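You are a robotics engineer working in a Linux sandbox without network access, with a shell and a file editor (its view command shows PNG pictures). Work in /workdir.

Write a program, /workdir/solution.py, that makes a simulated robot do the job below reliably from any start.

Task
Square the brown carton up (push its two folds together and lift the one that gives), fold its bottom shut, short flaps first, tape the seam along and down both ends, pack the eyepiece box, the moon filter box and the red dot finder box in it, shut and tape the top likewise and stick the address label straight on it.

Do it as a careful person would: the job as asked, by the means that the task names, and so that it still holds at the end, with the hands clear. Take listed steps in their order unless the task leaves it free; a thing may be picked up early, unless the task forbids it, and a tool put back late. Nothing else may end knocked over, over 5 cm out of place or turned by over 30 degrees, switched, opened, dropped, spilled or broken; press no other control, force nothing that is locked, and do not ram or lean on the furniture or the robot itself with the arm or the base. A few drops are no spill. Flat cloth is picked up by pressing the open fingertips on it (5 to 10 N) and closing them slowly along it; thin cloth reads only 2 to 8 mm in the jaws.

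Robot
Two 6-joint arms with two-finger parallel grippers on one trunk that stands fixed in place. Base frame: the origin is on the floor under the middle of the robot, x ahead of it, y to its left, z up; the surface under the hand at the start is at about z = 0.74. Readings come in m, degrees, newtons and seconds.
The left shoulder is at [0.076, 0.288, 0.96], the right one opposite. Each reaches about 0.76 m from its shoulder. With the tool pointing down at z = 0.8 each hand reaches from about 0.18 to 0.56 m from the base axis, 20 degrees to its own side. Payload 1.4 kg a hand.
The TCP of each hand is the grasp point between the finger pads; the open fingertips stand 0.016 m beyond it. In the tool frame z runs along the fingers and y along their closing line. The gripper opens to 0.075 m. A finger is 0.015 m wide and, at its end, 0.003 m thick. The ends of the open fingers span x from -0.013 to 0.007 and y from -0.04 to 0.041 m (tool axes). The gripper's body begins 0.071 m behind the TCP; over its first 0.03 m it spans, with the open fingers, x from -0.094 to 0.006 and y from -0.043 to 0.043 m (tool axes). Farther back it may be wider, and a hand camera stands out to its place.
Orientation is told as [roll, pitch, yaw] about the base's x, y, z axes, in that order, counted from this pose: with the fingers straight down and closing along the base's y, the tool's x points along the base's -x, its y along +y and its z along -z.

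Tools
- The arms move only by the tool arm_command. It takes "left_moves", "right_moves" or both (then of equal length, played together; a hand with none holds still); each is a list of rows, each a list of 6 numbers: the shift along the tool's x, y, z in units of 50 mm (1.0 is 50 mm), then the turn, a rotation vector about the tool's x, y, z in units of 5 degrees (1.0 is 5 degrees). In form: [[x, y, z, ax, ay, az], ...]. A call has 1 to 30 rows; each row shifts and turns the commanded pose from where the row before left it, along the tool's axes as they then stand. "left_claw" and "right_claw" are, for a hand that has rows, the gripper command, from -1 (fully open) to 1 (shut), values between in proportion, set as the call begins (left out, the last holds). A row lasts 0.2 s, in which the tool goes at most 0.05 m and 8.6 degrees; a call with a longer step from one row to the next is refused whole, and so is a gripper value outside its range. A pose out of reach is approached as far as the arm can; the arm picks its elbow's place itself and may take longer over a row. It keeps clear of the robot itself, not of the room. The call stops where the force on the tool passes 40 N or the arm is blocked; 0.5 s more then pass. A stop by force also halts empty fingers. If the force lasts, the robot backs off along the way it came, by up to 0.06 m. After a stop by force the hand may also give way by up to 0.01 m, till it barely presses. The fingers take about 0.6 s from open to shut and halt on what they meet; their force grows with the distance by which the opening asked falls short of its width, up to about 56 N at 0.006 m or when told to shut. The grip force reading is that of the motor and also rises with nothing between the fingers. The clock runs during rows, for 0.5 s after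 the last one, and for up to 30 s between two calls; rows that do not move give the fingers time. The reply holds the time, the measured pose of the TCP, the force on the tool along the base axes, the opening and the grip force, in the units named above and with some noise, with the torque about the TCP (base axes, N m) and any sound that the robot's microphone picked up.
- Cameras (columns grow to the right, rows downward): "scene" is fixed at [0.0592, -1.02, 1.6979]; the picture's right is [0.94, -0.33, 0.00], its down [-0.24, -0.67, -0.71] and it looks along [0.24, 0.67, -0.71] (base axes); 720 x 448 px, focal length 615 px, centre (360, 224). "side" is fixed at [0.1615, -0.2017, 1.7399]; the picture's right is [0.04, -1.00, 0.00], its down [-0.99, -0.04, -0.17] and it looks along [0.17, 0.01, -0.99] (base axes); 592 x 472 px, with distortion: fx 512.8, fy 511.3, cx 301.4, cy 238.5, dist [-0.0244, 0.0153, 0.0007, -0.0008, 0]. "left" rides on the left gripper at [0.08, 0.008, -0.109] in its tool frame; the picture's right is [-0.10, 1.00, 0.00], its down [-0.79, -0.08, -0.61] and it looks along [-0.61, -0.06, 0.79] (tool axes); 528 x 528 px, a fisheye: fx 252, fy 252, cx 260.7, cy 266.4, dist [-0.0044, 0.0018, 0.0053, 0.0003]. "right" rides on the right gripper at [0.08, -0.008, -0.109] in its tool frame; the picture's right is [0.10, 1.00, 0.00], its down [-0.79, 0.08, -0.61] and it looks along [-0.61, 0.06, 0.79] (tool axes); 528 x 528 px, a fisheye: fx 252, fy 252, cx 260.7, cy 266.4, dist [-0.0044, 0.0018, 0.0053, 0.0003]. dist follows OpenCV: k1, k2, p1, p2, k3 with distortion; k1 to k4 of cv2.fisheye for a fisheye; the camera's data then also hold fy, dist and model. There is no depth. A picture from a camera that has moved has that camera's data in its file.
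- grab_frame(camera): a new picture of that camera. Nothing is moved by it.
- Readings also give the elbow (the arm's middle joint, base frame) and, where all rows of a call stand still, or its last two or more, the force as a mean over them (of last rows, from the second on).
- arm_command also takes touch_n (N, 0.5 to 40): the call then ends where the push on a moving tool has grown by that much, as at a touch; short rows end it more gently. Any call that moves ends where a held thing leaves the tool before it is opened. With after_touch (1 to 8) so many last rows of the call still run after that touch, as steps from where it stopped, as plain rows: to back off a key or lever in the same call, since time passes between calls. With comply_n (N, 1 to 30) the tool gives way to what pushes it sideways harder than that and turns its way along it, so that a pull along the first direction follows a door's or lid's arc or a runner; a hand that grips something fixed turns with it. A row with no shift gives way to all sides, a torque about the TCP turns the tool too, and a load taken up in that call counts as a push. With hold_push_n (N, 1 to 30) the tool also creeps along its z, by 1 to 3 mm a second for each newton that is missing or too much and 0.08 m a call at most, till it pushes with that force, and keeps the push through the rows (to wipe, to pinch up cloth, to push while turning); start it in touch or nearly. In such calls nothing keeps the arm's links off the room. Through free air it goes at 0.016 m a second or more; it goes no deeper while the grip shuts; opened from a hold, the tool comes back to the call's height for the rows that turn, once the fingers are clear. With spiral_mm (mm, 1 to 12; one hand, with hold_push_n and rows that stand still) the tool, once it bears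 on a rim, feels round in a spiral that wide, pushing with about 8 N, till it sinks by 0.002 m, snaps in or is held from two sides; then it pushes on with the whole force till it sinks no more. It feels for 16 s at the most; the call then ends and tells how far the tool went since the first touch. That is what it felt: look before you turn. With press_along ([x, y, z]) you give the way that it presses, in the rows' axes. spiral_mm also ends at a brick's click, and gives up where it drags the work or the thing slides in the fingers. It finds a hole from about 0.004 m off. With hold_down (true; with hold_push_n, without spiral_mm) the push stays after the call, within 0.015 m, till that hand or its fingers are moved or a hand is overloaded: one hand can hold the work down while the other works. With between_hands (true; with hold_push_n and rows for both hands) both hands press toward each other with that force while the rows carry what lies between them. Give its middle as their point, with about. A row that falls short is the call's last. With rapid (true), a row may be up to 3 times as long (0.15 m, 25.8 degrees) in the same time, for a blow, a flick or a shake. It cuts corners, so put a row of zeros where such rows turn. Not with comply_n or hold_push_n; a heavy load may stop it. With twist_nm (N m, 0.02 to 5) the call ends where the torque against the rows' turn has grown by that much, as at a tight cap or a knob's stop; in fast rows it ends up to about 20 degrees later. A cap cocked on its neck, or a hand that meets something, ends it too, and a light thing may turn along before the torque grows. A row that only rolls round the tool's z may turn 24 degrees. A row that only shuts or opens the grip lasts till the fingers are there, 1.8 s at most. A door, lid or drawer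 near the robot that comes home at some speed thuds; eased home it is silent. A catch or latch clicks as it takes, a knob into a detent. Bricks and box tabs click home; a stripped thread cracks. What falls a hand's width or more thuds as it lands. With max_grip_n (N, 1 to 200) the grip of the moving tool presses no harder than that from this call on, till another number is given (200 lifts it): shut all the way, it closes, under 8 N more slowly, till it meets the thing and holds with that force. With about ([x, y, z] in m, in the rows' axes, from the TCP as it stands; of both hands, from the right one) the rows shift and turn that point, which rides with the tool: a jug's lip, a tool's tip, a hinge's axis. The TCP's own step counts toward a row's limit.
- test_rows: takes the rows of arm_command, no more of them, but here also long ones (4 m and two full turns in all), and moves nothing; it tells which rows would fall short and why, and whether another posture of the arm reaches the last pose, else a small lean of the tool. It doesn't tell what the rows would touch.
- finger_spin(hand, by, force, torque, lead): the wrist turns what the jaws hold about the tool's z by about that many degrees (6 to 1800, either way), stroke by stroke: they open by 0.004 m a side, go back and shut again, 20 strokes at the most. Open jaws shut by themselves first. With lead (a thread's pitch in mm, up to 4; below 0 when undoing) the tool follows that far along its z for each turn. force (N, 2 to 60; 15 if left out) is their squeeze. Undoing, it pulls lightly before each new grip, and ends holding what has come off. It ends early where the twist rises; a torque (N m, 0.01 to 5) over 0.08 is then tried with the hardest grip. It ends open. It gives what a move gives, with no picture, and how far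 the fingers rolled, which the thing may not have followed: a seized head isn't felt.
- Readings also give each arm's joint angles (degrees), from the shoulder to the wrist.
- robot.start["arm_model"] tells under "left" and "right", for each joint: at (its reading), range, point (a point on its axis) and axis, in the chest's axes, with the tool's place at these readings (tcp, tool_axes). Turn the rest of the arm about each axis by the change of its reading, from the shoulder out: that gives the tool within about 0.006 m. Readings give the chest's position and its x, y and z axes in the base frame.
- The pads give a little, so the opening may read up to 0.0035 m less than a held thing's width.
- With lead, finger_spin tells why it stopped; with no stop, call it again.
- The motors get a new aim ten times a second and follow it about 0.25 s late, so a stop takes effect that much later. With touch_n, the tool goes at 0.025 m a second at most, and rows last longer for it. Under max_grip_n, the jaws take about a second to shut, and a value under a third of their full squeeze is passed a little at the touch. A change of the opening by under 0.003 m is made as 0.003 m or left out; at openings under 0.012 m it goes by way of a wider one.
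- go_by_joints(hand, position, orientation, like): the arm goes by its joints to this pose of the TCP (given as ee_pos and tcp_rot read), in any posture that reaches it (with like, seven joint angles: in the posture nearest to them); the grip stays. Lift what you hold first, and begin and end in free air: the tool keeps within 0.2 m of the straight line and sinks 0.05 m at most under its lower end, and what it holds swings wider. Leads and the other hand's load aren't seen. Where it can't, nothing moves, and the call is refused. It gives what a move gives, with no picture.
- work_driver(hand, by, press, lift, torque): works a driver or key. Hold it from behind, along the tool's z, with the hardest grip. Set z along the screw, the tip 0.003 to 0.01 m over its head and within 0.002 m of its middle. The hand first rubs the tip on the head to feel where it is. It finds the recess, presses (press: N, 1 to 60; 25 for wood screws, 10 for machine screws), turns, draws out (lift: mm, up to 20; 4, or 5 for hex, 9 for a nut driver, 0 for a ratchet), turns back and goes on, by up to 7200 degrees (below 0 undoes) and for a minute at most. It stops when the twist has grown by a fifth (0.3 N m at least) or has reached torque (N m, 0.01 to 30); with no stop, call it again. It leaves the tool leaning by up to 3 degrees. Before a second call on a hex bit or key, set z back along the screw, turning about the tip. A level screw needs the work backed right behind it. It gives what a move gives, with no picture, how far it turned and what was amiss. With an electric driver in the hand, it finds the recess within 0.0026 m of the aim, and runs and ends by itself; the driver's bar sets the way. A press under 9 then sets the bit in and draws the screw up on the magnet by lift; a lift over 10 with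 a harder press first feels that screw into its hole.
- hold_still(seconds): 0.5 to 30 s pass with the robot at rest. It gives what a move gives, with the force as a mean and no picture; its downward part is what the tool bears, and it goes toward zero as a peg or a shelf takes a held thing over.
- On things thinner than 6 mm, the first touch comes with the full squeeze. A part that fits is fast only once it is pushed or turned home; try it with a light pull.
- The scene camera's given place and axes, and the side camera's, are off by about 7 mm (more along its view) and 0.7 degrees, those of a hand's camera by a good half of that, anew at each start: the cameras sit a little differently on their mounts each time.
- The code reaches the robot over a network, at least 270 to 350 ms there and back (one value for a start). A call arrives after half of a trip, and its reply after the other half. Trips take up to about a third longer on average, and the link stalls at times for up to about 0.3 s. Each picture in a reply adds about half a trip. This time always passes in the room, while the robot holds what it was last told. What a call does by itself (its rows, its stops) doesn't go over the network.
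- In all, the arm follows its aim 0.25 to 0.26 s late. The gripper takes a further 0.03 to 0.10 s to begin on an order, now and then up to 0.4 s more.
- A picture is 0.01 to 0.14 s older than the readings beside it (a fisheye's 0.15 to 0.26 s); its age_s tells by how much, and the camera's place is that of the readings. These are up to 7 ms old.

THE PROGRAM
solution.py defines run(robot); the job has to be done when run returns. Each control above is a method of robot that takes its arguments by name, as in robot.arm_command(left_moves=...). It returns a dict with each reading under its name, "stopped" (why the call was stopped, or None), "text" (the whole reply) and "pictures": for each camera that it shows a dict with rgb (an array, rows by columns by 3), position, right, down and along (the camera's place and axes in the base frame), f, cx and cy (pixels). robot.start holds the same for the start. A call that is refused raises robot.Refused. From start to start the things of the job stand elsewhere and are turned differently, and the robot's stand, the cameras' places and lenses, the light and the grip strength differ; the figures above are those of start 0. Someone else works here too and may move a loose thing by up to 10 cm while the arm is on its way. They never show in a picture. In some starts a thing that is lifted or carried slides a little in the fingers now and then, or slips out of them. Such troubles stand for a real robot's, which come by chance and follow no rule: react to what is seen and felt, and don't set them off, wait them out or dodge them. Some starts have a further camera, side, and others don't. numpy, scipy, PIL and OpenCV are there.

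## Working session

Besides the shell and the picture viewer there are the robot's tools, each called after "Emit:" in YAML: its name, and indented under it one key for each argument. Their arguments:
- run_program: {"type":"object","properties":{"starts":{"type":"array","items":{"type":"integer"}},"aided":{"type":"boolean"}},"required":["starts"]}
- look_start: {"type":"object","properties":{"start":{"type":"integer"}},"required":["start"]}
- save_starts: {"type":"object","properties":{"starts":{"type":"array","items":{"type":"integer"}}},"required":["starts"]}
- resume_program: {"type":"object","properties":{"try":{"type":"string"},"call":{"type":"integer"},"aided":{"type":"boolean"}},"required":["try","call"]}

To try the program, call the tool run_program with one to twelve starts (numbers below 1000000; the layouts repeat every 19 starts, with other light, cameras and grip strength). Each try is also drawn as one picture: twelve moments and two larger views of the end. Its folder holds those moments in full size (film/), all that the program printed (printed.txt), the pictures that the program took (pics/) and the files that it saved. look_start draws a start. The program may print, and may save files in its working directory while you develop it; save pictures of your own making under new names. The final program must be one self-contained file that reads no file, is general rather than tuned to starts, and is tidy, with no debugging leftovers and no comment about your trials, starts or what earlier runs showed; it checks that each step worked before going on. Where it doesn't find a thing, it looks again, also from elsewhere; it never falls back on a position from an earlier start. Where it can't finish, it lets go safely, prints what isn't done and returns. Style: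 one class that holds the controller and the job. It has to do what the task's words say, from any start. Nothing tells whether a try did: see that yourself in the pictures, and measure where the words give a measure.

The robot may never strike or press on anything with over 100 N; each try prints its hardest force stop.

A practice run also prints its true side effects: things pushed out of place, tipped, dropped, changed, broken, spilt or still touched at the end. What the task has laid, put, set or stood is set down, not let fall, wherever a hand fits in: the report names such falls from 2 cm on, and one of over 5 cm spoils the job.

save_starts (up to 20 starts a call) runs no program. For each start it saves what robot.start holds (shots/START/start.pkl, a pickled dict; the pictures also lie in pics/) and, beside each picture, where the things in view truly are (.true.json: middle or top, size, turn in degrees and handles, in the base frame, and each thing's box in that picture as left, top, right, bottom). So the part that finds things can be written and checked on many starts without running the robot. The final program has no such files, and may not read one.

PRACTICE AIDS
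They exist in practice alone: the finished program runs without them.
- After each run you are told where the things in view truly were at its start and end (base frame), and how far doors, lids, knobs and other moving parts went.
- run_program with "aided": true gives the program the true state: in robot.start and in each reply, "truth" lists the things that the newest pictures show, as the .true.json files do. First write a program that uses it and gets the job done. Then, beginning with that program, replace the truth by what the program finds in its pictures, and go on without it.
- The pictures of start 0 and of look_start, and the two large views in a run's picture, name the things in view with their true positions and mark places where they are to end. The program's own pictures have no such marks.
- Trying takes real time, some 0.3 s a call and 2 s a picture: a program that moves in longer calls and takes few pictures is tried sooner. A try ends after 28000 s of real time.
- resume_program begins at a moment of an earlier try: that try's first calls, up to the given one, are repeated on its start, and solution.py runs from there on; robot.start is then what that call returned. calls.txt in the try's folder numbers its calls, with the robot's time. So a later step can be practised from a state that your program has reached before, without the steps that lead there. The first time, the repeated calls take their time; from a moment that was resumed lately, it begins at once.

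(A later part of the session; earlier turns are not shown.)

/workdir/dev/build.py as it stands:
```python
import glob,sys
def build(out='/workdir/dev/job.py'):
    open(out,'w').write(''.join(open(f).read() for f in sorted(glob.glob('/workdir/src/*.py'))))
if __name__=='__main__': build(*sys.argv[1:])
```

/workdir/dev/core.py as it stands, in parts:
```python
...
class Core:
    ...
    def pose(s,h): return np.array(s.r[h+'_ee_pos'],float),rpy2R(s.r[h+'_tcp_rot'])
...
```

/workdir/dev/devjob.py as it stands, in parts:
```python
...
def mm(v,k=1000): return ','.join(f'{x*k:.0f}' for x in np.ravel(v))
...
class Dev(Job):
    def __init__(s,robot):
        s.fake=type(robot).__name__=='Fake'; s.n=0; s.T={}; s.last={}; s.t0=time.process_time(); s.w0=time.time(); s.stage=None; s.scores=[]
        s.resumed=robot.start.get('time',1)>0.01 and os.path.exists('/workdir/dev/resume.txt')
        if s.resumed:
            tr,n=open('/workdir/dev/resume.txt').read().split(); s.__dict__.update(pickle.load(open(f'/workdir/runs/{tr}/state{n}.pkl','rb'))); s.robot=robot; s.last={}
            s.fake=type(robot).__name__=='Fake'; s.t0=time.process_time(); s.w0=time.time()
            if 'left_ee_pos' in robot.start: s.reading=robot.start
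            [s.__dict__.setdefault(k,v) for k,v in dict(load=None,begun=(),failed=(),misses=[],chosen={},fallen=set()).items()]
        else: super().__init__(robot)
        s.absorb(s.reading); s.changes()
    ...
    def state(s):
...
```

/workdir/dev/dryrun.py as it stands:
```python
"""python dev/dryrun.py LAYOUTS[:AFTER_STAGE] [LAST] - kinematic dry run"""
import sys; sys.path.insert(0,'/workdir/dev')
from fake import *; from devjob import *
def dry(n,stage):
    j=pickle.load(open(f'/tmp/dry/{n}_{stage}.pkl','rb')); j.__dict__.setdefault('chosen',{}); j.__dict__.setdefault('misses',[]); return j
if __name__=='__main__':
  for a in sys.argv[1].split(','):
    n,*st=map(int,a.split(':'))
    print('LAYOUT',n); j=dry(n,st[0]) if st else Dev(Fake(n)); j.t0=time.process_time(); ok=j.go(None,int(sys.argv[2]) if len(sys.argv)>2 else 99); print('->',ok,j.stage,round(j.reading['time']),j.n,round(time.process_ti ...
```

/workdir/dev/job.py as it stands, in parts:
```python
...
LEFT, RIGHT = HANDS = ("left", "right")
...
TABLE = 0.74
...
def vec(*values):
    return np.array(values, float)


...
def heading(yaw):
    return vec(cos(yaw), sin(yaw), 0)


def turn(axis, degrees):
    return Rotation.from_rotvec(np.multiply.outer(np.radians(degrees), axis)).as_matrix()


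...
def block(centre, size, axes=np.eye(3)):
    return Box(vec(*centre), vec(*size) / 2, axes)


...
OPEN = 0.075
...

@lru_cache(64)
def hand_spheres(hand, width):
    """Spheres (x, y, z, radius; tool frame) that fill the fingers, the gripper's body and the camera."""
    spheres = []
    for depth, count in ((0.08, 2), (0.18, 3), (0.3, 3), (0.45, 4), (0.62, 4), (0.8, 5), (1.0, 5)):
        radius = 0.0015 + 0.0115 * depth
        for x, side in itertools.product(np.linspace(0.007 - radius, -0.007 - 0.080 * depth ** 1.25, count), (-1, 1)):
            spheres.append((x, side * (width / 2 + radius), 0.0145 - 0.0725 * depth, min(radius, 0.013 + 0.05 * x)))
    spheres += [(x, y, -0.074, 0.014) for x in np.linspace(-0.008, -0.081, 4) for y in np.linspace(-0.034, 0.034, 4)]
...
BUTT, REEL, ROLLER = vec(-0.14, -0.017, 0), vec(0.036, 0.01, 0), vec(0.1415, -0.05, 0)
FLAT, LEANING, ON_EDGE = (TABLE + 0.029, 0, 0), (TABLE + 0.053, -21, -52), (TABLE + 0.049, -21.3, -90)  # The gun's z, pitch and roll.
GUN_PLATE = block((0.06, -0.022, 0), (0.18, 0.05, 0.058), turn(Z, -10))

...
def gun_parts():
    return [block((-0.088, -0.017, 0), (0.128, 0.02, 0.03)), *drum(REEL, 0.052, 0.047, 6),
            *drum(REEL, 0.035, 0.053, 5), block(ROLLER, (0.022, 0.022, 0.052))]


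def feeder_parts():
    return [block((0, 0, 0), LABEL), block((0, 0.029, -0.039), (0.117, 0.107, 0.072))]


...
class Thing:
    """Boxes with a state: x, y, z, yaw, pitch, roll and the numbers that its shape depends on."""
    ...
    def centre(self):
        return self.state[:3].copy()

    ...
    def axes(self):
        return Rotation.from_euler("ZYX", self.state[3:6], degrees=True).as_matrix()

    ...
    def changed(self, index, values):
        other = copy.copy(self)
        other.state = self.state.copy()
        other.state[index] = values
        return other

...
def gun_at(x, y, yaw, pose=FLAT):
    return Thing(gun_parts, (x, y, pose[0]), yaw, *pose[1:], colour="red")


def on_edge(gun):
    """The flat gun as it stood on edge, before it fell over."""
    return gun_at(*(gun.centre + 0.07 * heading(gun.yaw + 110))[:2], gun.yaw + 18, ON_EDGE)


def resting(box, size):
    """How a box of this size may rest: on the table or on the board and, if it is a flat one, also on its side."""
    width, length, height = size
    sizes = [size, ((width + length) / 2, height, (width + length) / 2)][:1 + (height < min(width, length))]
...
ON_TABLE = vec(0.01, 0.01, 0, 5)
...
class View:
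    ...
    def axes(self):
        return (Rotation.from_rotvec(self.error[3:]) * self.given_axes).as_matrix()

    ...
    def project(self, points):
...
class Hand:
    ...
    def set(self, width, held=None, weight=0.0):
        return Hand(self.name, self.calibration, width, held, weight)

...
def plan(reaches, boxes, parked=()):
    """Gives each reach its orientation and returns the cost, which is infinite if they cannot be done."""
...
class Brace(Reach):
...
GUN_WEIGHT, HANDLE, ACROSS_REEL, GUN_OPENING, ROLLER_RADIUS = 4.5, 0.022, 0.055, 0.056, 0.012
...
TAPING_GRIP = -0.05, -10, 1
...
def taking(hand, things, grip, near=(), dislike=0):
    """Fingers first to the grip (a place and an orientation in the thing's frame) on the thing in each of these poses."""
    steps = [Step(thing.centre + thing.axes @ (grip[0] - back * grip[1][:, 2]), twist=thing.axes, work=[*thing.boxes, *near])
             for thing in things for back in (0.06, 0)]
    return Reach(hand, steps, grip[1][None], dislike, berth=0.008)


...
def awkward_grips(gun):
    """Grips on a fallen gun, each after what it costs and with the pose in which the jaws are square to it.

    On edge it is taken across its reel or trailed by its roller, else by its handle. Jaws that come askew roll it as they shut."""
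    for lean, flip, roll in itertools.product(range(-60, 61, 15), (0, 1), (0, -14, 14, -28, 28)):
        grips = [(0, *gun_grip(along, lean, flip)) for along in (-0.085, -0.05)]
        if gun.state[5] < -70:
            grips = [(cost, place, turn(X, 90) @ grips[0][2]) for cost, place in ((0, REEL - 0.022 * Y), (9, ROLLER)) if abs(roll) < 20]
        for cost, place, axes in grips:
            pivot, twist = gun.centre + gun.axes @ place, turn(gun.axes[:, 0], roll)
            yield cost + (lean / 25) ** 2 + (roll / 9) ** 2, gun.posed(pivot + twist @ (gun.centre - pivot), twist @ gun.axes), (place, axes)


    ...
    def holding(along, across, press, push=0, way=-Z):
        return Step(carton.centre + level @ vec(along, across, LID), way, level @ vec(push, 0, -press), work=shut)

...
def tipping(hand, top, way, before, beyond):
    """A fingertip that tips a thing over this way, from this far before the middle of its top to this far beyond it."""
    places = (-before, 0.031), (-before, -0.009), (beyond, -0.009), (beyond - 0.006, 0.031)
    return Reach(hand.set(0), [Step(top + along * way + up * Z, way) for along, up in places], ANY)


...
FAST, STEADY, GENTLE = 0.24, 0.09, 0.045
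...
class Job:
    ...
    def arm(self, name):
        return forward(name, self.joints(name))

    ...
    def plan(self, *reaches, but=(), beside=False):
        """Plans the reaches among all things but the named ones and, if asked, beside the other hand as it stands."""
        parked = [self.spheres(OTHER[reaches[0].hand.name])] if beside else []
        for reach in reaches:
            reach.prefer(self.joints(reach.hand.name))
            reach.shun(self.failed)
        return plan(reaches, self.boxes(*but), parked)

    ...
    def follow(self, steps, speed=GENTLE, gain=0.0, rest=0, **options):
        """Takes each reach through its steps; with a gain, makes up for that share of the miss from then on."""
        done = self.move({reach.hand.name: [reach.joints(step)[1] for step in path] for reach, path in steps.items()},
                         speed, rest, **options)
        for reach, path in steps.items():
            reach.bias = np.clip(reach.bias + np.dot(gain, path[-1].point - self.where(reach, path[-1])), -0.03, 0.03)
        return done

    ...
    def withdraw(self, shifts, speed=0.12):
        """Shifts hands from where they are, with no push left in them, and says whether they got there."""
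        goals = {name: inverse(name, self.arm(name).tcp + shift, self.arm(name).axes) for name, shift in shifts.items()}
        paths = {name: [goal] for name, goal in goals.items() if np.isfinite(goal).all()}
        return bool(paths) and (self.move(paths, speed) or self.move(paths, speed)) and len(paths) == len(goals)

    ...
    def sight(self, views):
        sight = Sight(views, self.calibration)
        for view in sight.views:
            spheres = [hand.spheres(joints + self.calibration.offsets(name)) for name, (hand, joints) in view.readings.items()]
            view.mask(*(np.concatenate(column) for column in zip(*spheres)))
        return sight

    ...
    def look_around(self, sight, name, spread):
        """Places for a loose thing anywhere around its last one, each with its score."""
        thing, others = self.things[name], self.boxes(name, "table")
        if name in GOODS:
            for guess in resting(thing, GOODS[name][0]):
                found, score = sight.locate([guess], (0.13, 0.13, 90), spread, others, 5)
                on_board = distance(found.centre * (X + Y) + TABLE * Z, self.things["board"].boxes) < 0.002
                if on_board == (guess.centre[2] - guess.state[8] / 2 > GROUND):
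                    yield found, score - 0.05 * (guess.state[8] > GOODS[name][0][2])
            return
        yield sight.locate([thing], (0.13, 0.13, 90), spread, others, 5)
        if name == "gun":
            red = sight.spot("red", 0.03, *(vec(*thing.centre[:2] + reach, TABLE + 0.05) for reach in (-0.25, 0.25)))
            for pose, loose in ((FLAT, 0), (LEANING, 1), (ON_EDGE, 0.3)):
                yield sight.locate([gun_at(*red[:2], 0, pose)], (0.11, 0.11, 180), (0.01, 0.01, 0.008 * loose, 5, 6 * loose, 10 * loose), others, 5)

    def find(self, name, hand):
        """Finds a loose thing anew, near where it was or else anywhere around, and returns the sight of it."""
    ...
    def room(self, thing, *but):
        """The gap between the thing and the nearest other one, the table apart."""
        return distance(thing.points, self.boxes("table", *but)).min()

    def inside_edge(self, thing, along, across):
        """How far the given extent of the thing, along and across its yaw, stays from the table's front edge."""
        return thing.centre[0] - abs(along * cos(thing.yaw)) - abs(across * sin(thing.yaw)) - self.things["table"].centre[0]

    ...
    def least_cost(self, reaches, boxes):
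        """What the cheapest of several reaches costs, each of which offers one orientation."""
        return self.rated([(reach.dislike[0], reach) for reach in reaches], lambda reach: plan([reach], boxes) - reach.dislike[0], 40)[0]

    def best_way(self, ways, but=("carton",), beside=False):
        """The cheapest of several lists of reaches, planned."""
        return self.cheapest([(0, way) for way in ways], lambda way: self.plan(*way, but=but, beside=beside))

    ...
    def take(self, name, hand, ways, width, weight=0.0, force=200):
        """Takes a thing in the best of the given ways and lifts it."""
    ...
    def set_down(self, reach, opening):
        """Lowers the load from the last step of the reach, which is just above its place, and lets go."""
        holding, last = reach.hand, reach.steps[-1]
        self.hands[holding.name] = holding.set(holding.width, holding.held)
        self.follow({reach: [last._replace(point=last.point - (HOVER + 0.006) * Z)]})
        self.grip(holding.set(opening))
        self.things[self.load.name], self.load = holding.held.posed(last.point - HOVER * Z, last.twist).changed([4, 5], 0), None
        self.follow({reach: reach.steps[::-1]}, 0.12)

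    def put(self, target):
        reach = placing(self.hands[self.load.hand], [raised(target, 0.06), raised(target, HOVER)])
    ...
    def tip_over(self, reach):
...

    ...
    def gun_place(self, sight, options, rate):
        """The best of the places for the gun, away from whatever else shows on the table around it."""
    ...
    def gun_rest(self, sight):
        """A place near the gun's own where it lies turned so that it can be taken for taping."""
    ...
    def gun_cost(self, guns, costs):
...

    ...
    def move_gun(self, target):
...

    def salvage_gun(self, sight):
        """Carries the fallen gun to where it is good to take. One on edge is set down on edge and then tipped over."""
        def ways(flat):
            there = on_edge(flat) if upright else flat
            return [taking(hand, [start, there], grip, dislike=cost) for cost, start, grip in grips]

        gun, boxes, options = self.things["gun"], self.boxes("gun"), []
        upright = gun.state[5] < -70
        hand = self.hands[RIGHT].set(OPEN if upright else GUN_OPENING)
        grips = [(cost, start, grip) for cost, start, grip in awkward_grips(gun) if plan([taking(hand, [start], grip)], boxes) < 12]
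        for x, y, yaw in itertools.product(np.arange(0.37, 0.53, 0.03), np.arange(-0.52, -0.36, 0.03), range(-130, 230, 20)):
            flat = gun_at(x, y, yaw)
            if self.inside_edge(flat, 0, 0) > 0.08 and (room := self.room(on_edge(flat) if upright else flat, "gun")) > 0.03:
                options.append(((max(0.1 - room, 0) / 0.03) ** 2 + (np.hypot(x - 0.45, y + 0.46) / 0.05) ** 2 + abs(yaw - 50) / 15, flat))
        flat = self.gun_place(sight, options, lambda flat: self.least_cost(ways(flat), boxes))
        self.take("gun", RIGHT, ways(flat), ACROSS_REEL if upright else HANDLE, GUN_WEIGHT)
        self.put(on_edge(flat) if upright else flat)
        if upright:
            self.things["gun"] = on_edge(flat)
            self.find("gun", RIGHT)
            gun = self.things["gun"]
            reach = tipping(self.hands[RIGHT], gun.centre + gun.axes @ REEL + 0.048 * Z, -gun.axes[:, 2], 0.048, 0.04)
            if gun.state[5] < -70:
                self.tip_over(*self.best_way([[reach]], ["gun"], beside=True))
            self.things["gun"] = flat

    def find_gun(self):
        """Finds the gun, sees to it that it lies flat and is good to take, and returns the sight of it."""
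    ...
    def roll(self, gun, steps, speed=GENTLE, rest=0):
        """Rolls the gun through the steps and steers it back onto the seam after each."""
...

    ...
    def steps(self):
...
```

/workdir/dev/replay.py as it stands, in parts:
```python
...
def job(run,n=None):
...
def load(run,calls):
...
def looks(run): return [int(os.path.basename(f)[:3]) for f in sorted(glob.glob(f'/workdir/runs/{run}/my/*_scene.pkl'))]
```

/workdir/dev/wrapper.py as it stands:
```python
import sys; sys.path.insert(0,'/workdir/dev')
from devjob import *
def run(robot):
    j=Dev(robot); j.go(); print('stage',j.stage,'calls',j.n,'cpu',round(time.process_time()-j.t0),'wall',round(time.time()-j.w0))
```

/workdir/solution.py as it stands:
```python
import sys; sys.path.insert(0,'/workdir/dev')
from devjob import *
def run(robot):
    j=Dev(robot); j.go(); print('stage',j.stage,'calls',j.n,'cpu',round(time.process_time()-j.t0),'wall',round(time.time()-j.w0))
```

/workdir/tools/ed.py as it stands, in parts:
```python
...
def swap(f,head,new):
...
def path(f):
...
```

```bash
cd /workdir && grep -n "UNFIN\|find \|DROP\|salvage" runs/088_start232/trace.txt | tail -20; ls runs/088_start232/my | grep png | tail -45 | tr '\n' ' '; echo; grep -n "find \|DROP" runs/088_start222/trace.txt | tail -12;  grep -n "find \|DROP" runs/088_start230/trace.txt | tail -12; grep -n "def locate" -A42 src/c_vision.py; grep -n "def search" -A40 src/c_vision.py
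```

```text
173:  find 149 gun sc62 at 456,-440,769 y-1 err -4,-0,0 y-0.6
196:  find 171 gun sc17 at 423,-434,769 y76 err -2,2,0 y1.0
218:DROP
231:  find 213 gun sc29 at 563,-259,769 y76 err 23,132,2 y-84.0
240:  find 232 gun sc23 at 537,-448,795 y171 err -3,-57,28 y11.4
249:  find 251 gun sc21 at 696,-460,769 y-23 err 156,-69,2 y-3.3
258:  find 270 gun sc22 at 686,-498,792 y-42 err 146,-107,25 y-22.1
266:  find 285 gun sc34 at 681,-496,789 y-34 err 141,-105,22 y-14.2
267:UNFIN salvage 285 681,-496,789 -34,-21,-89
282:  find 306 gun sc32 at 688,-498,789 y-34 err 148,-107,22 y-13.9
283:UNFIN salvage 306 688,-498,789 -34,-21,-89
293:UNFINISHED 5 tape the bottom
242_left.png 243_right.png 244_scene.png 246_right.png 247_scene.png 249_left.png 250_right.png 251_scene.png 254_left.png 255_right.png 256_scene.png 258_right.png 259_scene.png 261_left.png 262_right.png 263_scene.png 265_right.png 266_scene.png 268_left.png 269_right.png 270_scene.png 273_left.png 274_right.png 275_scene.png 277_right.png 278_scene.png 280_left.png 281_right.png 282_scene.png 284_right.png 285_scene.png 290_right.png 291_scene.png 294_left.png 295_right.png 296_scene.png 298_right.png 299_scene.png 301_left.png 302_right.png 303_scene.png 305_right.png 306_scene.png 311_right.png 312_scene.png 
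9:  find 19 gun sc67 at 459,-491,769 y-1 err -1,-1,0 y-0.6
30:  find 39 gun sc63 at 448,-564,769 y15 err -1,0,0 y0.4
206:  find 183 gun sc68 at 449,-566,769 y15 err 0,-2,0 y-0.4
229:  find 205 gun sc30 at 445,-470,769 y75 err 0,2,0 y-0.1
253:DROP
266:  find 249 gun sc21 at 660,-575,793 y-73 err 70,-178,26 y-19.9
275:  find 268 gun sc25 at 686,-549,769 y-56 err 96,-152,2 y-3.4
283:  find 283 gun sc30 at 685,-545,769 y-56 err 95,-148,2 y-2.6
300:  find 305 gun sc28 at 684,-545,769 y-56 err 94,-148,2 y-3.0
315:  find 325 gun sc31 at 685,-545,769 y-56 err 95,-148,2 y-2.8
332:  find 347 gun sc29 at 685,-546,769 y-56 err 95,-149,2 y-3.4
207:  find 175 gun sc62 at 388,-430,769 y-6 err -2,-2,0 y-1.2
227:  find 194 gun sc67 at 376,-427,769 y65 err -1,2,0 y0.8
247:DROP
257:  find 228 gun sc34 at 618,-580,792 y-47 err 117,-116,25 y-20.1
272:  find 248 gun sc31 at 625,-586,792 y-48 err 124,-122,25 y-21.1
288:  find 269 gun sc34 at 629,-579,789 y-44 err 128,-115,22 y-16.9
311:  find 297 gun sc35 at 608,-580,789 y-45 err 127,-113,22 y-19.1
344:  find 336 gun sc25 at 651,-553,769 y-24 err 170,-86,2 y2.0
352:  find 351 gun sc33 at 627,-553,769 y-31 err 146,-86,2 y-4.6
385:    def locate(self, guesses, spans, spread=ON_TABLE, others=(), count=3):
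386-        """The best fit of a thing within (x, y, yaw) of one of the guesses, and its score."""
387-        likely = sorted((pair for guess in guesses for pair in self.search(guess, spans, others, count)), key=lambda pair: -pair[0])
388-        found = []
389-        for _, guess in likely[:count]:
390-            (thing,), (score,) = self.fit([guess], [spread], others)
391-            if thing.colour:
392-                score *= min(1, 0.2 + self.share(thing.face, thing.colour, thing.boxes + list(others)))
393-            found.append((thing, score))
394-        return max(found, key=lambda pair: pair[1])
395-
312:    def search(self, thing, spans, others=(), count=3):
313-        """Likely places of the thing within (x, y, yaw) of where it is, each after its score."""
314-        size = max(norm(box.centre - thing.centre) + norm(box.half) for box in thing.boxes)
315-        edges = Outline(thing, np.clip(size / 8, 0.008, 0.05)).of(thing)
316-        *shifts, yaws = (np.linspace(-span, span, 2 * int(np.ceil(span / step)) + 1)
317-                         for span, step in zip(spans, (0.007, 0.007, np.degrees(0.009 / size))))
318-        shifts = np.float32([(x, y, 0) for x, y in itertools.product(*shifts)])
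319-        scores = np.zeros((len(yaws), len(shifts)))
320-        nearest = sorted(self.views, key=lambda view: -view.sees(edges[:, 0]).mean() / norm(thing.centre - view.eye))[:5]
321-        for row, yaw in zip(scores, yaws):
322-            twist, turned = turn(Z, yaw), thing.changed(3, thing.yaw + yaw)
323-            moved = edges @ twist.T
324-            moved[:, 0] += thing.centre - twist @ thing.centre
325-            for view in nearest:
326-                seen = np.float32(moved[view.sees_edges(moved, turned.boxes + list(others))])
327-                sigma = max(1.5, round(0.0045 * view.focus[0] / norm(thing.centre - view.eye)))
328-                row += view.edge_fit(seen[:, 0] + shifts[:, None], seen[:, 1], thing.colour, sigma).sum(1)
329-                if thing.colour and len(seen):
330-                    face = np.float32(turned.face[view.sees(turned.face, turned.boxes + list(others))])
331-                    row += AREA * len(seen) / (len(face) + 5) * sample(view.coloured(thing.colour), view.project(face + shifts[:, None])).sum(1)
332-        found = []
333-        for _ in range(count):
334-            i, j = np.unravel_index(scores.argmax(), scores.shape)
335-            found.append((scores[i, j], thing.changed(slice(4), np.r_[thing.centre + shifts[j], thing.yaw + yaws[i]])))
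336-            scores[np.ix_(np.radians(abs(yaws - yaws[i])) * size < 0.02, norm(shifts - shifts[j]) < 0.015)] = -np.inf
337-        return found
338-
339-    def fit(self, things, spreads, others=(), reaches=(7, 5, 4, 3, 2), keep=False):
340-        """Fits things and cameras to the edges. Returns the things and how much of each one's outline was found."""
341-        outlines = [Outline(thing, 0.009) for thing in things]
342-        free = [np.flatnonzero(spread) for spread in spreads]
343-        firsts = np.cumsum([len(self.errors)] + [len(indices) for indices in free])
344-        prior = np.concatenate([self.errors] + [thing.state[indices] for thing, indices in zip(things, free)])
345-        certainty = np.diag(np.concatenate([0 * self.errors] + [vec(*s)[i] ** -2 for s, i in zip(spreads, free)]))
346-        certainty[:firsts[0], :firsts[0]] = self.certainty
347-        unknowns = prior
348-        for reach in reaches:
349-            views = self.with_errors(unknowns[:firsts[0]])
350-            boxes = [box for thing in things for box in thing.boxes] + list(others)
351-            slopes, misses, weights, scores = [], [], [], []
352-            for thing, outline, indices, first in zip(things, outlines, free, firsts):
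```

```bash
cd /workdir && cp -r src /tmp/src_088 && cat > /tmp/e1.py <<'EOF'
import sys; sys.path.insert(0,'tools'); from ed import *
sub('b','''FLAT, LEANING, ON_EDGE = (TABLE + 0.029, 0, 0), (TABLE + 0.053, -21, -52), (TABLE + 0.049, -21.3, -90)  # The gun's z, pitch and roll.
''','''# How the gun may lie: its z, pitch and roll.
FLAT, LEANING, ON_EDGE, OVERTURNED = (TABLE + 0.029, 0, 0), (TABLE + 0.053, -21, -52), (TABLE + 0.049, -21.3, -90), (TABLE + 0.027, 0, -180)
''')
sub('f','((FLAT, 0), (LEANING, 1), (ON_EDGE, 0.3))','((FLAT, 0), (LEANING, 1), (ON_EDGE, 0.3), (OVERTURNED, 0))')
EOF
python /tmp/e1.py && python dev/build.py && cat > /tmp/gf3.py <<'EOF'
import sys; sys.path.insert(0,'/workdir/dev')
from replay import *
for run in ('088_start232','088_start222','088_start230'):
    drop=[int(l[1:].split(']')[0]) for l in open(f'/workdir/runs/{run}/trace.txt').read().split('DROP')[1].split('\n') if l.startswith('[')][0]
    L=[n for n in looks(run) if n>drop][:5]
    for n in L[1:4]:
        calls=[n-1,n] if not glob.glob(f'/workdir/runs/{run}/my/{n-2:03d}_left.pkl') else [n-2,n-1,n]
        vs,T,things=load(run,calls); j=job(run,n); j.things=things; s=Job.sight(j,vs); t=T['red tape gun']
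        print(run,n,len(vs),'true',mm(t['centre']),round(t['yaw']),'guess',mm(things['gun'].centre),' | '.join(f'{sc:.2f} {mm(f.centre-t["centre"])} {mm(f.state[3:6],1)}' for f,sc in j.look_around(s,'gun',ON_TABLE)),flush=True)
EOF
time python /tmp/gf3.py
```

```text
088_start232 202 2 true 540,-391,767 160 guess 563,-259,769 0.10 -70,57,2 154,0,0 | 0.26 -28,-32,2 160,0,0 | 0.30 -10,-49,23 168,-19,-53 | 0.36 -3,-22,21 163,-21,-92 | 0.35 0,-5,0 159,0,-180
088_start232 206 3 true 540,-391,767 160 guess 563,-259,769 0.15 7,4,2 138,0,0 | 0.22 -19,-25,2 158,0,0 | 0.21 -4,-54,25 171,-21,-53 | 0.14 11,24,22 130,-20,-91 | 0.27 1,0,0 160,0,-180
088_start232 209 2 true 540,-391,767 160 guess 563,-259,769 0.11 -88,65,2 155,0,0 | 0.27 158,-59,2 -17,0,0 | 0.26 -3,-57,29 172,-20,-56 | 0.27 0,-25,22 164,-20,-93 | 0.31 -5,1,0 157,0,-180
088_start222 238 2 true 590,-397,767 127 guess 583,-302,769 0.30 -55,-37,2 137,0,0 | 0.31 -62,-22,2 134,0,0 | 0.37 68,-159,24 -69,-21,-56 | 0.31 -34,-25,22 140,-21,-90 | 0.36 -4,-1,0 124,0,-180
088_start222 242 3 true 590,-397,767 127 guess 583,-302,769 0.19 -40,-27,2 128,0,0 | 0.25 94,-146,2 -56,0,0 | 0.26 -40,-43,28 139,-21,-55 | 0.27 -40,-42,22 146,-21,-91 | 0.27 67,-165,0 -56,0,-180Traceback (most recent call last):
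  File "/tmp/gf3.py", line 8, in <module>
    vs,T,things=load(run,calls); j=job(run,n); j.things=things; s=Job.sight(j,vs); t=T['red tape gun']
                                                                                     ~^^^^^^^^^^^^^^^^
KeyError: 'red tape gun'

real	0m52.475s
user	0m52.506s
sys	0m0.088s
```

View /workdir/runs/088_start232/my/246_right.png

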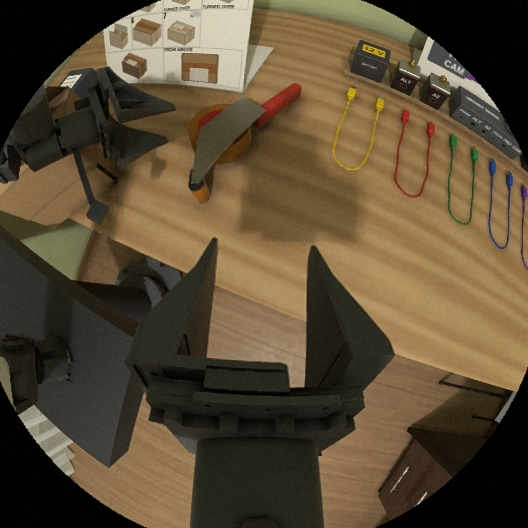

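```bash
cd /workdir && cat > /tmp/rect.py <<'EOF'
import sys; sys.path.insert(0,'/workdir/dev')
from replay import *
out=[]
for run,n in (('088_start232',202),('088_start222',238)):
    vs,T,things=load(run,[n-1,n]); j=job(run,n); j.things=things; s=Job.sight(j,vs); t=T['red tape gun']
    g=gun_at(*t['centre'][:2],t['yaw'],OVERTURNED)
    (g,),_=s.fit([g],[ON_TABLE])
    xs,ys=np.meshgrid(np.arange(-0.17,0.19,0.0004),np.arange(0.08,-0.1,-0.0004))
    P=g.centre+np.stack([xs,ys,np.full_like(xs,-0.028)],-1)@g.axes.T
    uv=s.views[0].project(P.reshape(-1,3)).reshape(*xs.shape,2).astype(np.float32)
    im=cv2.imread(f'/workdir/runs/{run}/my/{n-1:03d}_right.png'); r=cv2.remap(im,uv[...,0],uv[...,1],cv2.INTER_CUBIC)
    r=np.clip(r*1.4,0,255).astype(np.uint8)
    for x in np.arange(-0.16,0.19,0.02):
        for y in np.arange(-0.08,0.08,0.02): cv2.circle(r,(int((x+.17)/.0004),int((0.08-y)/.0004)),4 if abs(x)<1e-6 or abs(y)<1e-6 else 2,(255,255,0),-1)
    out.append(r)
cv2.imwrite('/tmp/rect.png',np.vstack(out))
EOF
python /tmp/rect.py
```

```text
(no output)
```

View /tmp/rect.png

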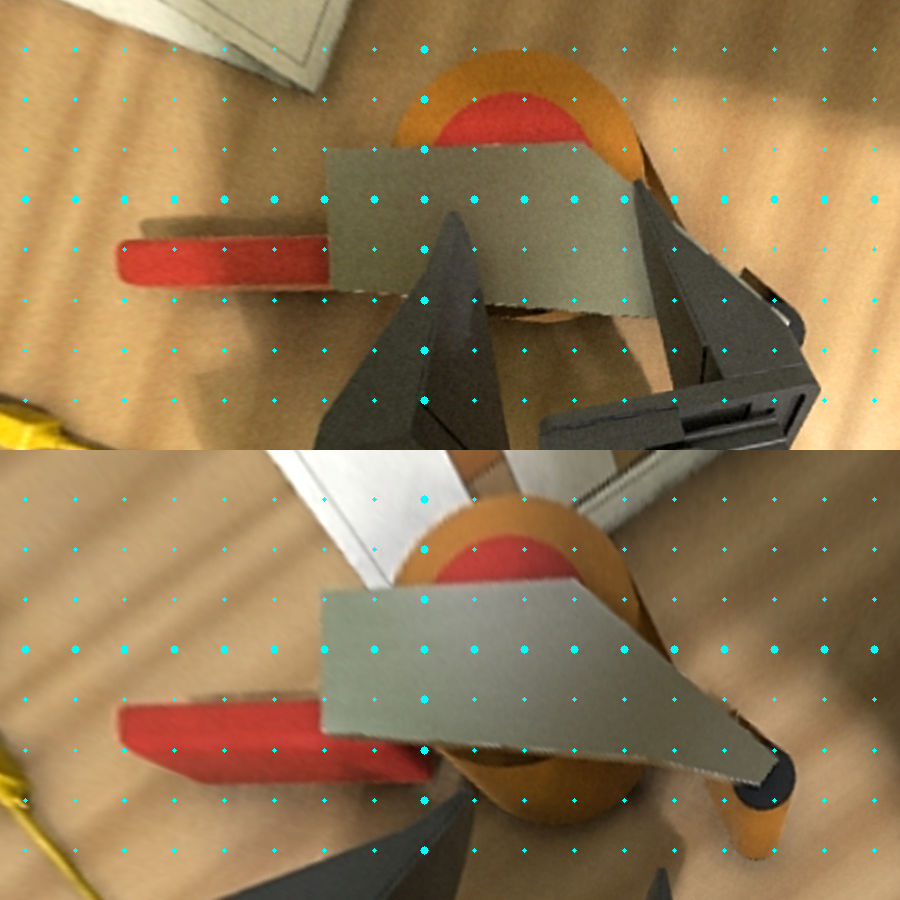

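```bash
cd /workdir && cat > /tmp/e2.py <<'EOF'
import sys; sys.path.insert(0,'tools'); from ed import *
sub('b','''def feeder_parts():''','''@lru_cache
def overturned_gun_parts():
    """With the side plate, which then hides much of the rest."""
    pieces = (0.011, -0.006, 0.102, 0.058, 0), (0.0975, -0.015, 0.105, 0.012, -41), (0.048, -0.0375, 0.176, 0.012, -5.5), (0.071, -0.011, 0.06, 0.04, -41)
    return gun_parts() + [block((x, y, -0.028), (length, width, 0.002), turn(Z, yaw)) for x, y, length, width, yaw in pieces]


def feeder_parts():''')
sub('b','''    return Thing(gun_parts, (x, y, pose[0]), yaw, *pose[1:], colour="red")''','''    return Thing(overturned_gun_parts if pose == OVERTURNED else gun_parts, (x, y, pose[0]), yaw, *pose[1:], colour="red")''')
EOF
python /tmp/e2.py && python dev/build.py && sed -i 's/t=T\[.red tape gun.\]/t=T.get("red tape gun") or t/; s/for n in L\[1:4\]/for n in L[1:4] if run==sys.argv[1] else []/' /tmp/gf3.py && (python /tmp/gf3.py 088_start232 & python /tmp/gf3.py 088_start222; python /tmp/gf3.py 088_start230; wait)
```

```text
088_start232 202 2 true 540,-391,767 160 guess 563,-259,769 0.10 -70,57,2 154,0,0 | 0.26 -28,-32,2 160,0,0 | 0.30 -10,-49,23 168,-19,-53 | 0.36 -3,-22,21 163,-21,-92 | 0.53 -5,1,0 158,0,-180
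088_start222 238 2 true 590,-397,767 127 guess 583,-302,769 0.30 -55,-37,2 137,0,0 | 0.31 -62,-22,2 134,0,0 | 0.37 68,-159,24 -69,-21,-56 | 0.31 -34,-25,22 140,-21,-90 | 0.56 -3,1,0 123,0,-180
088_start232 206 3 true 540,-391,767 160 guess 563,-259,769 0.15 7,4,2 138,0,0 | 0.22 -19,-25,2 158,0,0 | 0.21 -4,-54,25 171,-21,-53 | 0.14 11,24,22 130,-20,-91 | 0.48 -4,2,0 160,0,-180
088_start222 242 3 true 590,-397,767 127 guess 583,-302,769 0.19 -40,-27,2 128,0,0 | 0.25 94,-146,2 -56,0,0 | 0.26 -40,-43,28 139,-21,-55 | 0.27 -40,-42,22 146,-21,-91 | 0.51 -0,-1,0 124,0,-180
088_start232 209 2 true 540,-391,767 160 guess 563,-259,769 0.11 -88,65,2 155,0,0 | 0.27 158,-59,2 -17,0,0 | 0.26 -3,-57,29 172,-20,-56 | 0.27 0,-25,22 164,-20,-93 | 0.53 -4,2,0 157,0,-180
088_start222 245 2 true 590,-397,767 127 guess 583,-302,769 0.29 -33,-20,2 123,0,0 | 0.34 92,-149,2 -57,0,0 | 0.35 70,-178,26 -73,-20,-50 | 0.28 -47,-23,22 140,-21,-89 | 0.61 -2,-1,0 123,0,-180
088_start230 221 2 true 501,-464,767 153 guess 560,-262,769 0.11 -22,77,2 97,0,0 | 0.38 145,-91,2 -32,0,0 | 0.58 124,-123,27 -50,-21,-47 | 0.38 122,-126,22 -40,-21,-90 | 0.65 -4,0,0 150,0,-180
088_start230 225 3 true 501,-464,767 153 guess 625,-587,794 0.28 156,-118,27 -42,-21,-47 | 0.29 146,-89,2 -32,0,0 | 0.27 165,-112,25 -37,-23,-56 | 0.26 -22,-33,21 162,-22,-90 | 0.51 -8,2,0 152,0,-180
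088_start230 228 2 true 501,-464,767 153 guess 625,-587,794 0.46 118,-123,27 -53,-21,-47 | 0.36 144,-88,2 -30,0,0 | 0.46 117,-116,25 -47,-19,-49 | 0.34 -19,-56,22 173,-22,-86 | 0.64 -4,-0,0 151,0,-180
```

```bash
cd /workdir && cat > /tmp/e3.py <<'EOF'
import sys; sys.path.insert(0,'tools'); from ed import *
swap('b','def on_edge','''def on_edge(gun):
    """The flat gun as it stood on edge, before it fell over."""
    return gun_at(*(gun.centre + 0.07 * heading(gun.yaw + 110))[:2], gun.yaw + 18, ON_EDGE)


def stands(gun):
    return abs(gun.state[5] - ON_EDGE[2]) < 20
''')
sub('e','''        if gun.state[5] < -70:
            grips = [(cost, place, turn(X, 90) @ grips[0][2]) for cost, place in ((0, REEL - 0.022 * Y), (9, ROLLER)) if abs(roll) < 20]
''','''        if stands(gun):
            grips = [(cost, place, turn(X, 90) @ grips[0][2]) for cost, place in ((0, REEL - 0.022 * Y), (9, ROLLER)) if abs(roll) < 20]
        elif gun.state[5] < ON_EDGE[2]:
            grips = [(0, vec(along, -0.018, 0), turn(X, 180) @ grips[0][2]) for along in (-0.085, -0.065) if abs(roll) < 20]
''')
sub('g','''        self.follow({reach: reach.steps[::-1]}, 0.12)

    def put(''','''        _, closing, fingers = self.arm(holding.name).axes.T
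        if abs(closing[2]) > 0.7:  # One finger lies under the thing.
            self.withdraw({holding.name: 0.008 * Z - 0.07 * fingers}, GENTLE)
        else:
            self.follow({reach: reach.steps[::-1]}, 0.12)

    def put(''')
swap('g','def salvage_gun','''    def salvage_gun(self, sight):
        """Carries the fallen gun to where it is good to take. One on edge or overturned is set down on edge and then tipped over."""
        def landing(flat):
            return on_edge(flat).changed(5, max(gun.state[5], -102)) if tipped else flat

        def ways(flat):
            return [taking(hand, [start, landing(flat)], grip, dislike=cost) for cost, start, grip in grips]

        gun, boxes, options = self.things["gun"], self.boxes("gun"), []
        hand, tipped = self.hands[RIGHT].set(OPEN if stands(gun) else GUN_OPENING), gun.state[5] < -70
        grips = [(cost, start, grip) for cost, start, grip in awkward_grips(gun) if plan([taking(hand, [start], grip)], boxes) < 12]
        for x, y, yaw in itertools.product(np.arange(0.37, 0.53, 0.03), np.arange(-0.52, -0.36, 0.03), range(-130, 230, 20)):
            flat = gun_at(x, y, yaw)
            if self.inside_edge(flat, 0, 0) > 0.08 and (room := self.room(landing(flat), "gun")) > 0.03:
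                options.append(((max(0.1 - room, 0) / 0.03) ** 2 + (np.hypot(x - 0.45, y + 0.46) / 0.05) ** 2 + abs(yaw - 50) / 15, flat))
        flat = self.gun_place(sight, options, lambda flat: self.least_cost(ways(flat), boxes))
        self.take("gun", RIGHT, ways(flat), ACROSS_REEL if stands(gun) else HANDLE, GUN_WEIGHT)
        self.put(landing(flat))
        if tipped:
            self.things["gun"] = on_edge(flat)
            self.find("gun", RIGHT)
            if stands(gun := self.things["gun"]):
                reach = tipping(self.hands[RIGHT], gun.centre + gun.axes @ REEL + 0.048 * Z, -gun.axes[:, 2], 0.048, 0.04)
                self.tip_over(*self.best_way([[reach]], ["gun"], beside=True))
                self.things["gun"] = flat
''')
EOF
python /tmp/e3.py && python dev/build.py && cat > /tmp/sv2.py <<'EOF'
import sys; sys.path.insert(0,'/workdir/dev')
from dryrun import *
for n in (4,13):
  for pose in ((.54,-.391,160,OVERTURNED),(.59,-.397,127,OVERTURNED),(.5,-.464,153,OVERTURNED)):
    j=dry(n,4); j.gun_home=j.things['gun']; dx=j.things['sign'].centre[0]-.694; j.things['gun']=gun_at(pose[0]+dx,*pose[1:]); print('L',n,pose[:3],end=' ')
    try:
        s=j.find_gun(); 
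        if j.gun_cost([j.things["gun"]], {TAPING_GRIP: 0}) > 8: j.move_gun(j.gun_rest(s))
        print('ok',mm(j.things['gun'].state[:4]*(1,1,1,.001)))
    except Unfinished as t: print(t)
EOF
ls /tmp/dry | tr '\n' ' ' | cut -c1-600; cat > /tmp/gf4.py <<'EOF'
import sys; sys.path.insert(0,'/workdir/dev')
from replay import *
for run,n in (('088_start232',171),('088_start222',205),('085_start11',63),('085_start2',61),('084_start210',355),('078_start143',201),('085_start4',113)):
    calls=[n-1,n] if not glob.glob(f'/workdir/runs/{run}/my/{n-2:03d}_left.pkl') else [n-2,n-1,n]
    vs,T,things=load(run,calls); j=job(run,n); j.things=things; s=Job.sight(j,vs); t=T['red tape gun']
    print(run,n,len(vs),'true',mm(t['centre']),round(t['yaw']),t.get('tilt'),' | '.join(f'{sc:.2f} {mm(f.centre-t["centre"])} {mm(f.state[3:6],1)}' for f,sc in j.look_around(s,'gun',ON_TABLE)))
EOF
(timeout 200 python /tmp/gf4.py > /tmp/gf4.txt 2>&1 &) ; timeout 200 python /tmp/sv2.py; cat /tmp/gf4.txt
```

```text
0_0.pkl 0_1.pkl 0_10.pkl 0_11.pkl 0_12.pkl 0_13.pkl 0_14.pkl 0_15.pkl 0_16.pkl 0_17.pkl 0_18.pkl 0_2.pkl 0_3.pkl 0_4.pkl 0_5.pkl 0_6.pkl 0_7.pkl 0_8.pkl 0_9.pkl 10_0.pkl 10_1.pkl 10_10.pkl 10_11.pkl 10_12.pkl 10_13.pkl 10_14.pkl 10_15.pkl 10_16.pkl 10_17.pkl 10_18.pkl 10_2.pkl 10_3.pkl 10_4.pkl 10_5.pkl 10_6.pkl 10_7.pkl 10_8.pkl 10_9.pkl 11_0.pkl 11_1.pkl 11_10.pkl 11_11.pkl 11_2.pkl 11_3.pkl 11_4.pkl 11_5.pkl 11_6.pkl 11_7.pkl 11_8.pkl 11_9.pkl 12_0.pkl 12_1.pkl 12_2.pkl 12_3.pkl 12_4.pkl 12_5.pkl 12_6.pkl 13_0.pkl 13_1.pkl 13_10.pkl 13_11.pkl 13_12.pkl 13_13.pkl 13_14.pkl 13_15.pkl 13_16.pk
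L 4 (0.54, -0.391, 160) UNFIN salvage 132 494,-391,767 160,0,-180
  133 take r15.7/t150a-0c0
UNFIN   to 159 460,-460,769 150,0,0 cpu 6
UNFIN salvage 162 460,-460,769 150,0,0
UNFIN   to 180 430,-460,769 50,0,0 cpu 1
ok 430,-460,769,50
L 4 (0.59, -0.397, 127) UNFIN salvage 165 544,-397,767 127,0,-180
  166 take r16.2/t150a-0c0
UNFIN   to 192 460,-430,769 130,0,0 cpu 5
UNFIN salvage 195 460,-430,769 130,0,0
UNFIN   to 213 430,-460,769 50,0,0 cpu 1
ok 430,-460,769,50
L 4 (0.5, -0.464, 153) UNFIN salvage 198 454,-464,767 153,0,-180
  199 take r15.9/t150a-0c0
UNFIN   to 224 430,-400,769 130,0,0 cpu 7
UNFIN salvage 227 430,-400,769 130,0,0
UNFIN   to 246 430,-460,769 50,0,0 cpu 1
ok 430,-460,769,50
L 13 (0.54, -0.391, 160) UNFIN salvage 133 498,-391,767 160,0,-180
  134 take r16.0/t150a-0c0
UNFIN   to 160 460,-460,769 130,0,0 cpu 6
UNFIN salvage 163 460,-460,769 130,0,0
UNFIN   to 181 430,-460,769 50,0,0 cpu 1
ok 430,-460,769,50
L 13 (0.59, -0.397, 127) UNFIN salvage 166 548,-397,767 127,0,-180
  167 take r15.8/t150a-0c0
UNFIN   to 193 460,-430,769 130,0,0 cpu 5
UNFIN salvage 196 460,-430,769 130,0,0
UNFIN   to 212 430,-460,769 50,0,0 cpu 1
ok 430,-460,769,50
L 13 (0.5, -0.464, 153) UNFIN salvage 199 458,-464,767 153,0,-180
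  200 take r15.9/t150a-0c0
UNFIN   to 225 430,-400,769 130,0,0 cpu 6
UNFIN salvage 228 430,-400,769 130,0,0
UNFIN   to 247 430,-460,769 50,0,0 cpu 1
ok 430,-460,769,50
```

```bash
cd /workdir && cat /tmp/gf4.txt; ls runs/088_start230 | grep state | tr '\n' ' '; grep -n "DROP" -A4 runs/088_start230/trace.txt | cut -c1-150; python - <<'EOF'
import re
s=open('/workdir/dev/devjob.py').read()
s=s.replace("tr,n=open('/workdir/dev/resume.txt').read().split();","tr,n=[l for l in open('/workdir/dev/resume.txt') if l.split()[0].endswith('start'+os.getcwd().split('start')[-1])][0].split();")
open('/workdir/dev/devjob.py','w').write(s)
EOF
printf "088_start232 199\n088_start222 235\n" > dev/resume.txt; echo '{}' > dev/inject.json; sed 's/j.go()/j.go(last=5)/' dev/wrapper.py > solution.py; cat solution.py
```

```text
state114.pkl state135.pkl state152.pkl state157.pkl state16.pkl state172.pkl state175.pkl state194.pkl state206.pkl state218.pkl state228.pkl state23.pkl state238.pkl state248.pkl state259.pkl state269.pkl state287.pkl state297.pkl state308.pkl state322.pkl state336.pkl state341.pkl state35.pkl state351.pkl state47.pkl state60.pkl state77.pkl state96.pkl 247:DROP
248-[212] 399 drop |l 386,-122,1133 e-2,4,2 F-1,1,-1 w72 |r 555,-252,1056 e-2,-3,-14 F0,-1,0 w28 held 241,-143,-146 hd 324,-254,-110 C=328,-118,866,-4
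249-[213] 401 drop |l 386,-122,1133 e-2,4,2 F-2,2,-2 w72 |r 554,-252,1056 e-2,-2,-14 F-0,0,-0 w0 held 242,-143,-146 hd 326,-254,-111 
250-  let go at 213
251-[214] 402 let_go |l 375,-109,1181 e1,2,4 F-2,2,-3 w72 |r 538,-265,1091 e0,1,-10 F-0,0,-1 w56 
import sys; sys.path.insert(0,'/workdir/dev')
from devjob import *
def run(robot):
    j=Dev(robot); j.go(last=5); print('stage',j.stage,'calls',j.n,'cpu',round(time.process_time()-j.t0),'wall',round(time.time()-j.w0))
```

Emit:
resume_program:
  try: "088_start232"
  call: 199
  aided: true

```text
start 232: the program ran to its end; ended at 842 s after 177 calls; force stops 0; side effects: none; picture: runs/089_start232/film.png
truly, at the start (base frame, m): brown carton middle [0.44, -0.12, 0.742], turned -90.0 degrees; eyepiece box middle [0.439, 0.325, 0.771], turned -99.0 degrees; brown carton inside top [0.395, -0.12, 0.818], turned -90.0 degrees; moon filter box middle [0.428, 0.256, 0.761], turned -99.0 degrees; red dot finder box middle [0.417, 0.187, 0.769], turned -99.0 degrees; address label middle [0.564, 0.16, 0.815], turned -90.0 degrees; brown carton left bottom flap middle [0.355, -0.09, 0.748], turned to 0.0 degrees (shut 90.0, open 0.0); brown carton front bottom flap middle [0.351, -0.12, 0.742], turned to 0.0 degrees (shut 90.0, open 0.0); goods board middle [0.428, 0.256, 0.744], turned -99.0 degrees; brown carton left wall middle [0.44, -0.09, 0.748], turned to 2.0 degrees (shut 90.0, open 0.0); brown carton back bottom flap middle [0.351, -0.27, 0.751], turned to 0.0 degrees (shut 90.0, open 0.0); brown carton right bottom flap middle [0.355, -0.3, 0.744], turned to -0.0 degrees (shut 90.0, open 0.0); brown carton back wall middle [0.44, -0.27, 0.751], turned to 178.0 degrees (shut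 90.0, open 0.0); brown carton left top flap middle [0.525, -0.09, 0.748], turned to 0.0 degrees (shut 90.0, open 0.0); brown carton front top flap middle [0.529, -0.12, 0.742], turned to 0.0 degrees (shut 90.0, open 0.0); brown carton right wall middle [0.44, -0.3, 0.744], turned to 2.0 degrees (shut 90.0, open 0.0)
truly, at the end (base frame, m): brown carton middle [0.304, -0.114, 0.866], turned -42.0 degrees; eyepiece box middle [0.439, 0.325, 0.771], turned -99.0 degrees; brown carton inside top [0.355, -0.057, 0.911], turned -42.0 degrees; moon filter box middle [0.428, 0.256, 0.761], turned -99.0 degrees; red dot finder box middle [0.417, 0.187, 0.769], turned -99.0 degrees; address label middle [0.564, 0.16, 0.815], turned -90.0 degrees; brown carton left bottom flap middle [0.305, -0.014, 0.913], turned to 90.1 degrees (shut 90.0, open 0.0); brown carton front bottom flap middle [0.329, -0.085, 0.917], turned to 90.3 degrees (shut 90.0, open 0.0); brown carton back bottom flap middle [0.385, -0.032, 0.917], turned to 90.3 degrees (shut 90.0, open 0.0); brown carton right bottom flap middle [0.409, -0.103, 0.913], turned to 90.0 degrees (shut 90.0, open 0.0); brown carton left wall middle [0.277, 0.013, 0.866], turned to 87.4 degrees (shut 90.0, open 0.0); brown carton right wall middle [0.437, -0.13, 0.866], turned to 87.4 degrees (shut 90.0, open 0.0); brown carton back wall middle [0.411, -0.004, 0.866], turned to 92.6 degrees (shut 90.0, open 0.0); brown carton front top flap middle [0.304, -0.113, 0.778], turned to 1.4 degrees (shut 90.0, open 0.0); brown carton right top flap middle [0.436, -0.129, 0.782], turned to 1.2 degrees (shut 90.0, open 0.0); brown carton left top flap middle [0.277, 0.013, 0.782], turned to -0.0 degrees (shut 90.0, open 0.0)
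truly, parts that move: brown carton left bottom flap turns from 90 (shut) to 0 (open) degrees: 0 at the start, 0 to 149.2 on the way, 90.1 at the end; brown carton front bottom flap turns from 90 (shut) to 0 (open) degrees: 0 at the start, -2.8 to 90.3 on the way, 90.3 at the end; brown carton left wall turns from 90 (shut) to 0 (open) degrees: 2 at the start, 2 to 135 on the way, 87.4 at the end; brown carton back bottom flap turns from 90 (shut) to 0 (open) degrees: 0 at the start, -5.8 to 90.3 on the way, 90.3 at the end; brown carton right bottom flap turns from 90 (shut) to 0 (open) degrees: -0 at the start, -0 to 147.3 on the way, 90 at the end; brown carton back wall turns from 90 (shut) to 0 (open) degrees: 178 at the start, 45 to 178 on the way, 92.6 at the end; brown carton left top flap turns from 90 (shut) to 0 (open) degrees: 0 at the start, 0 to 0 on the way, -0 at the end; brown carton front top flap turns from 90 (shut) to 0 (open) degrees: 0 at the start, -2.1 to 2.1 on the way, 1.4 at the end
UNFIN salvage 206 538,-391,767 157,0,-180
Trying to tape the bottom: the gun is no longer where it was.
   at 211
UNFIN salvage 223 537,-390,767 157,0,-180
UNFIN   to 247 460,-430,769 130,0,0 cpu 12
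UNFIN salvage 250 456,-437,789 131,-21,-91
UNFIN   to 277 460,-460,769 50,0,0 cpu 22
UNFIN salvage 284 427,-473,789 52,-22,-91
UNFIN   to 307 460,-460,769 50,0,0 cpu 10
stage 5 calls 376 cpu 150 wall 524
```

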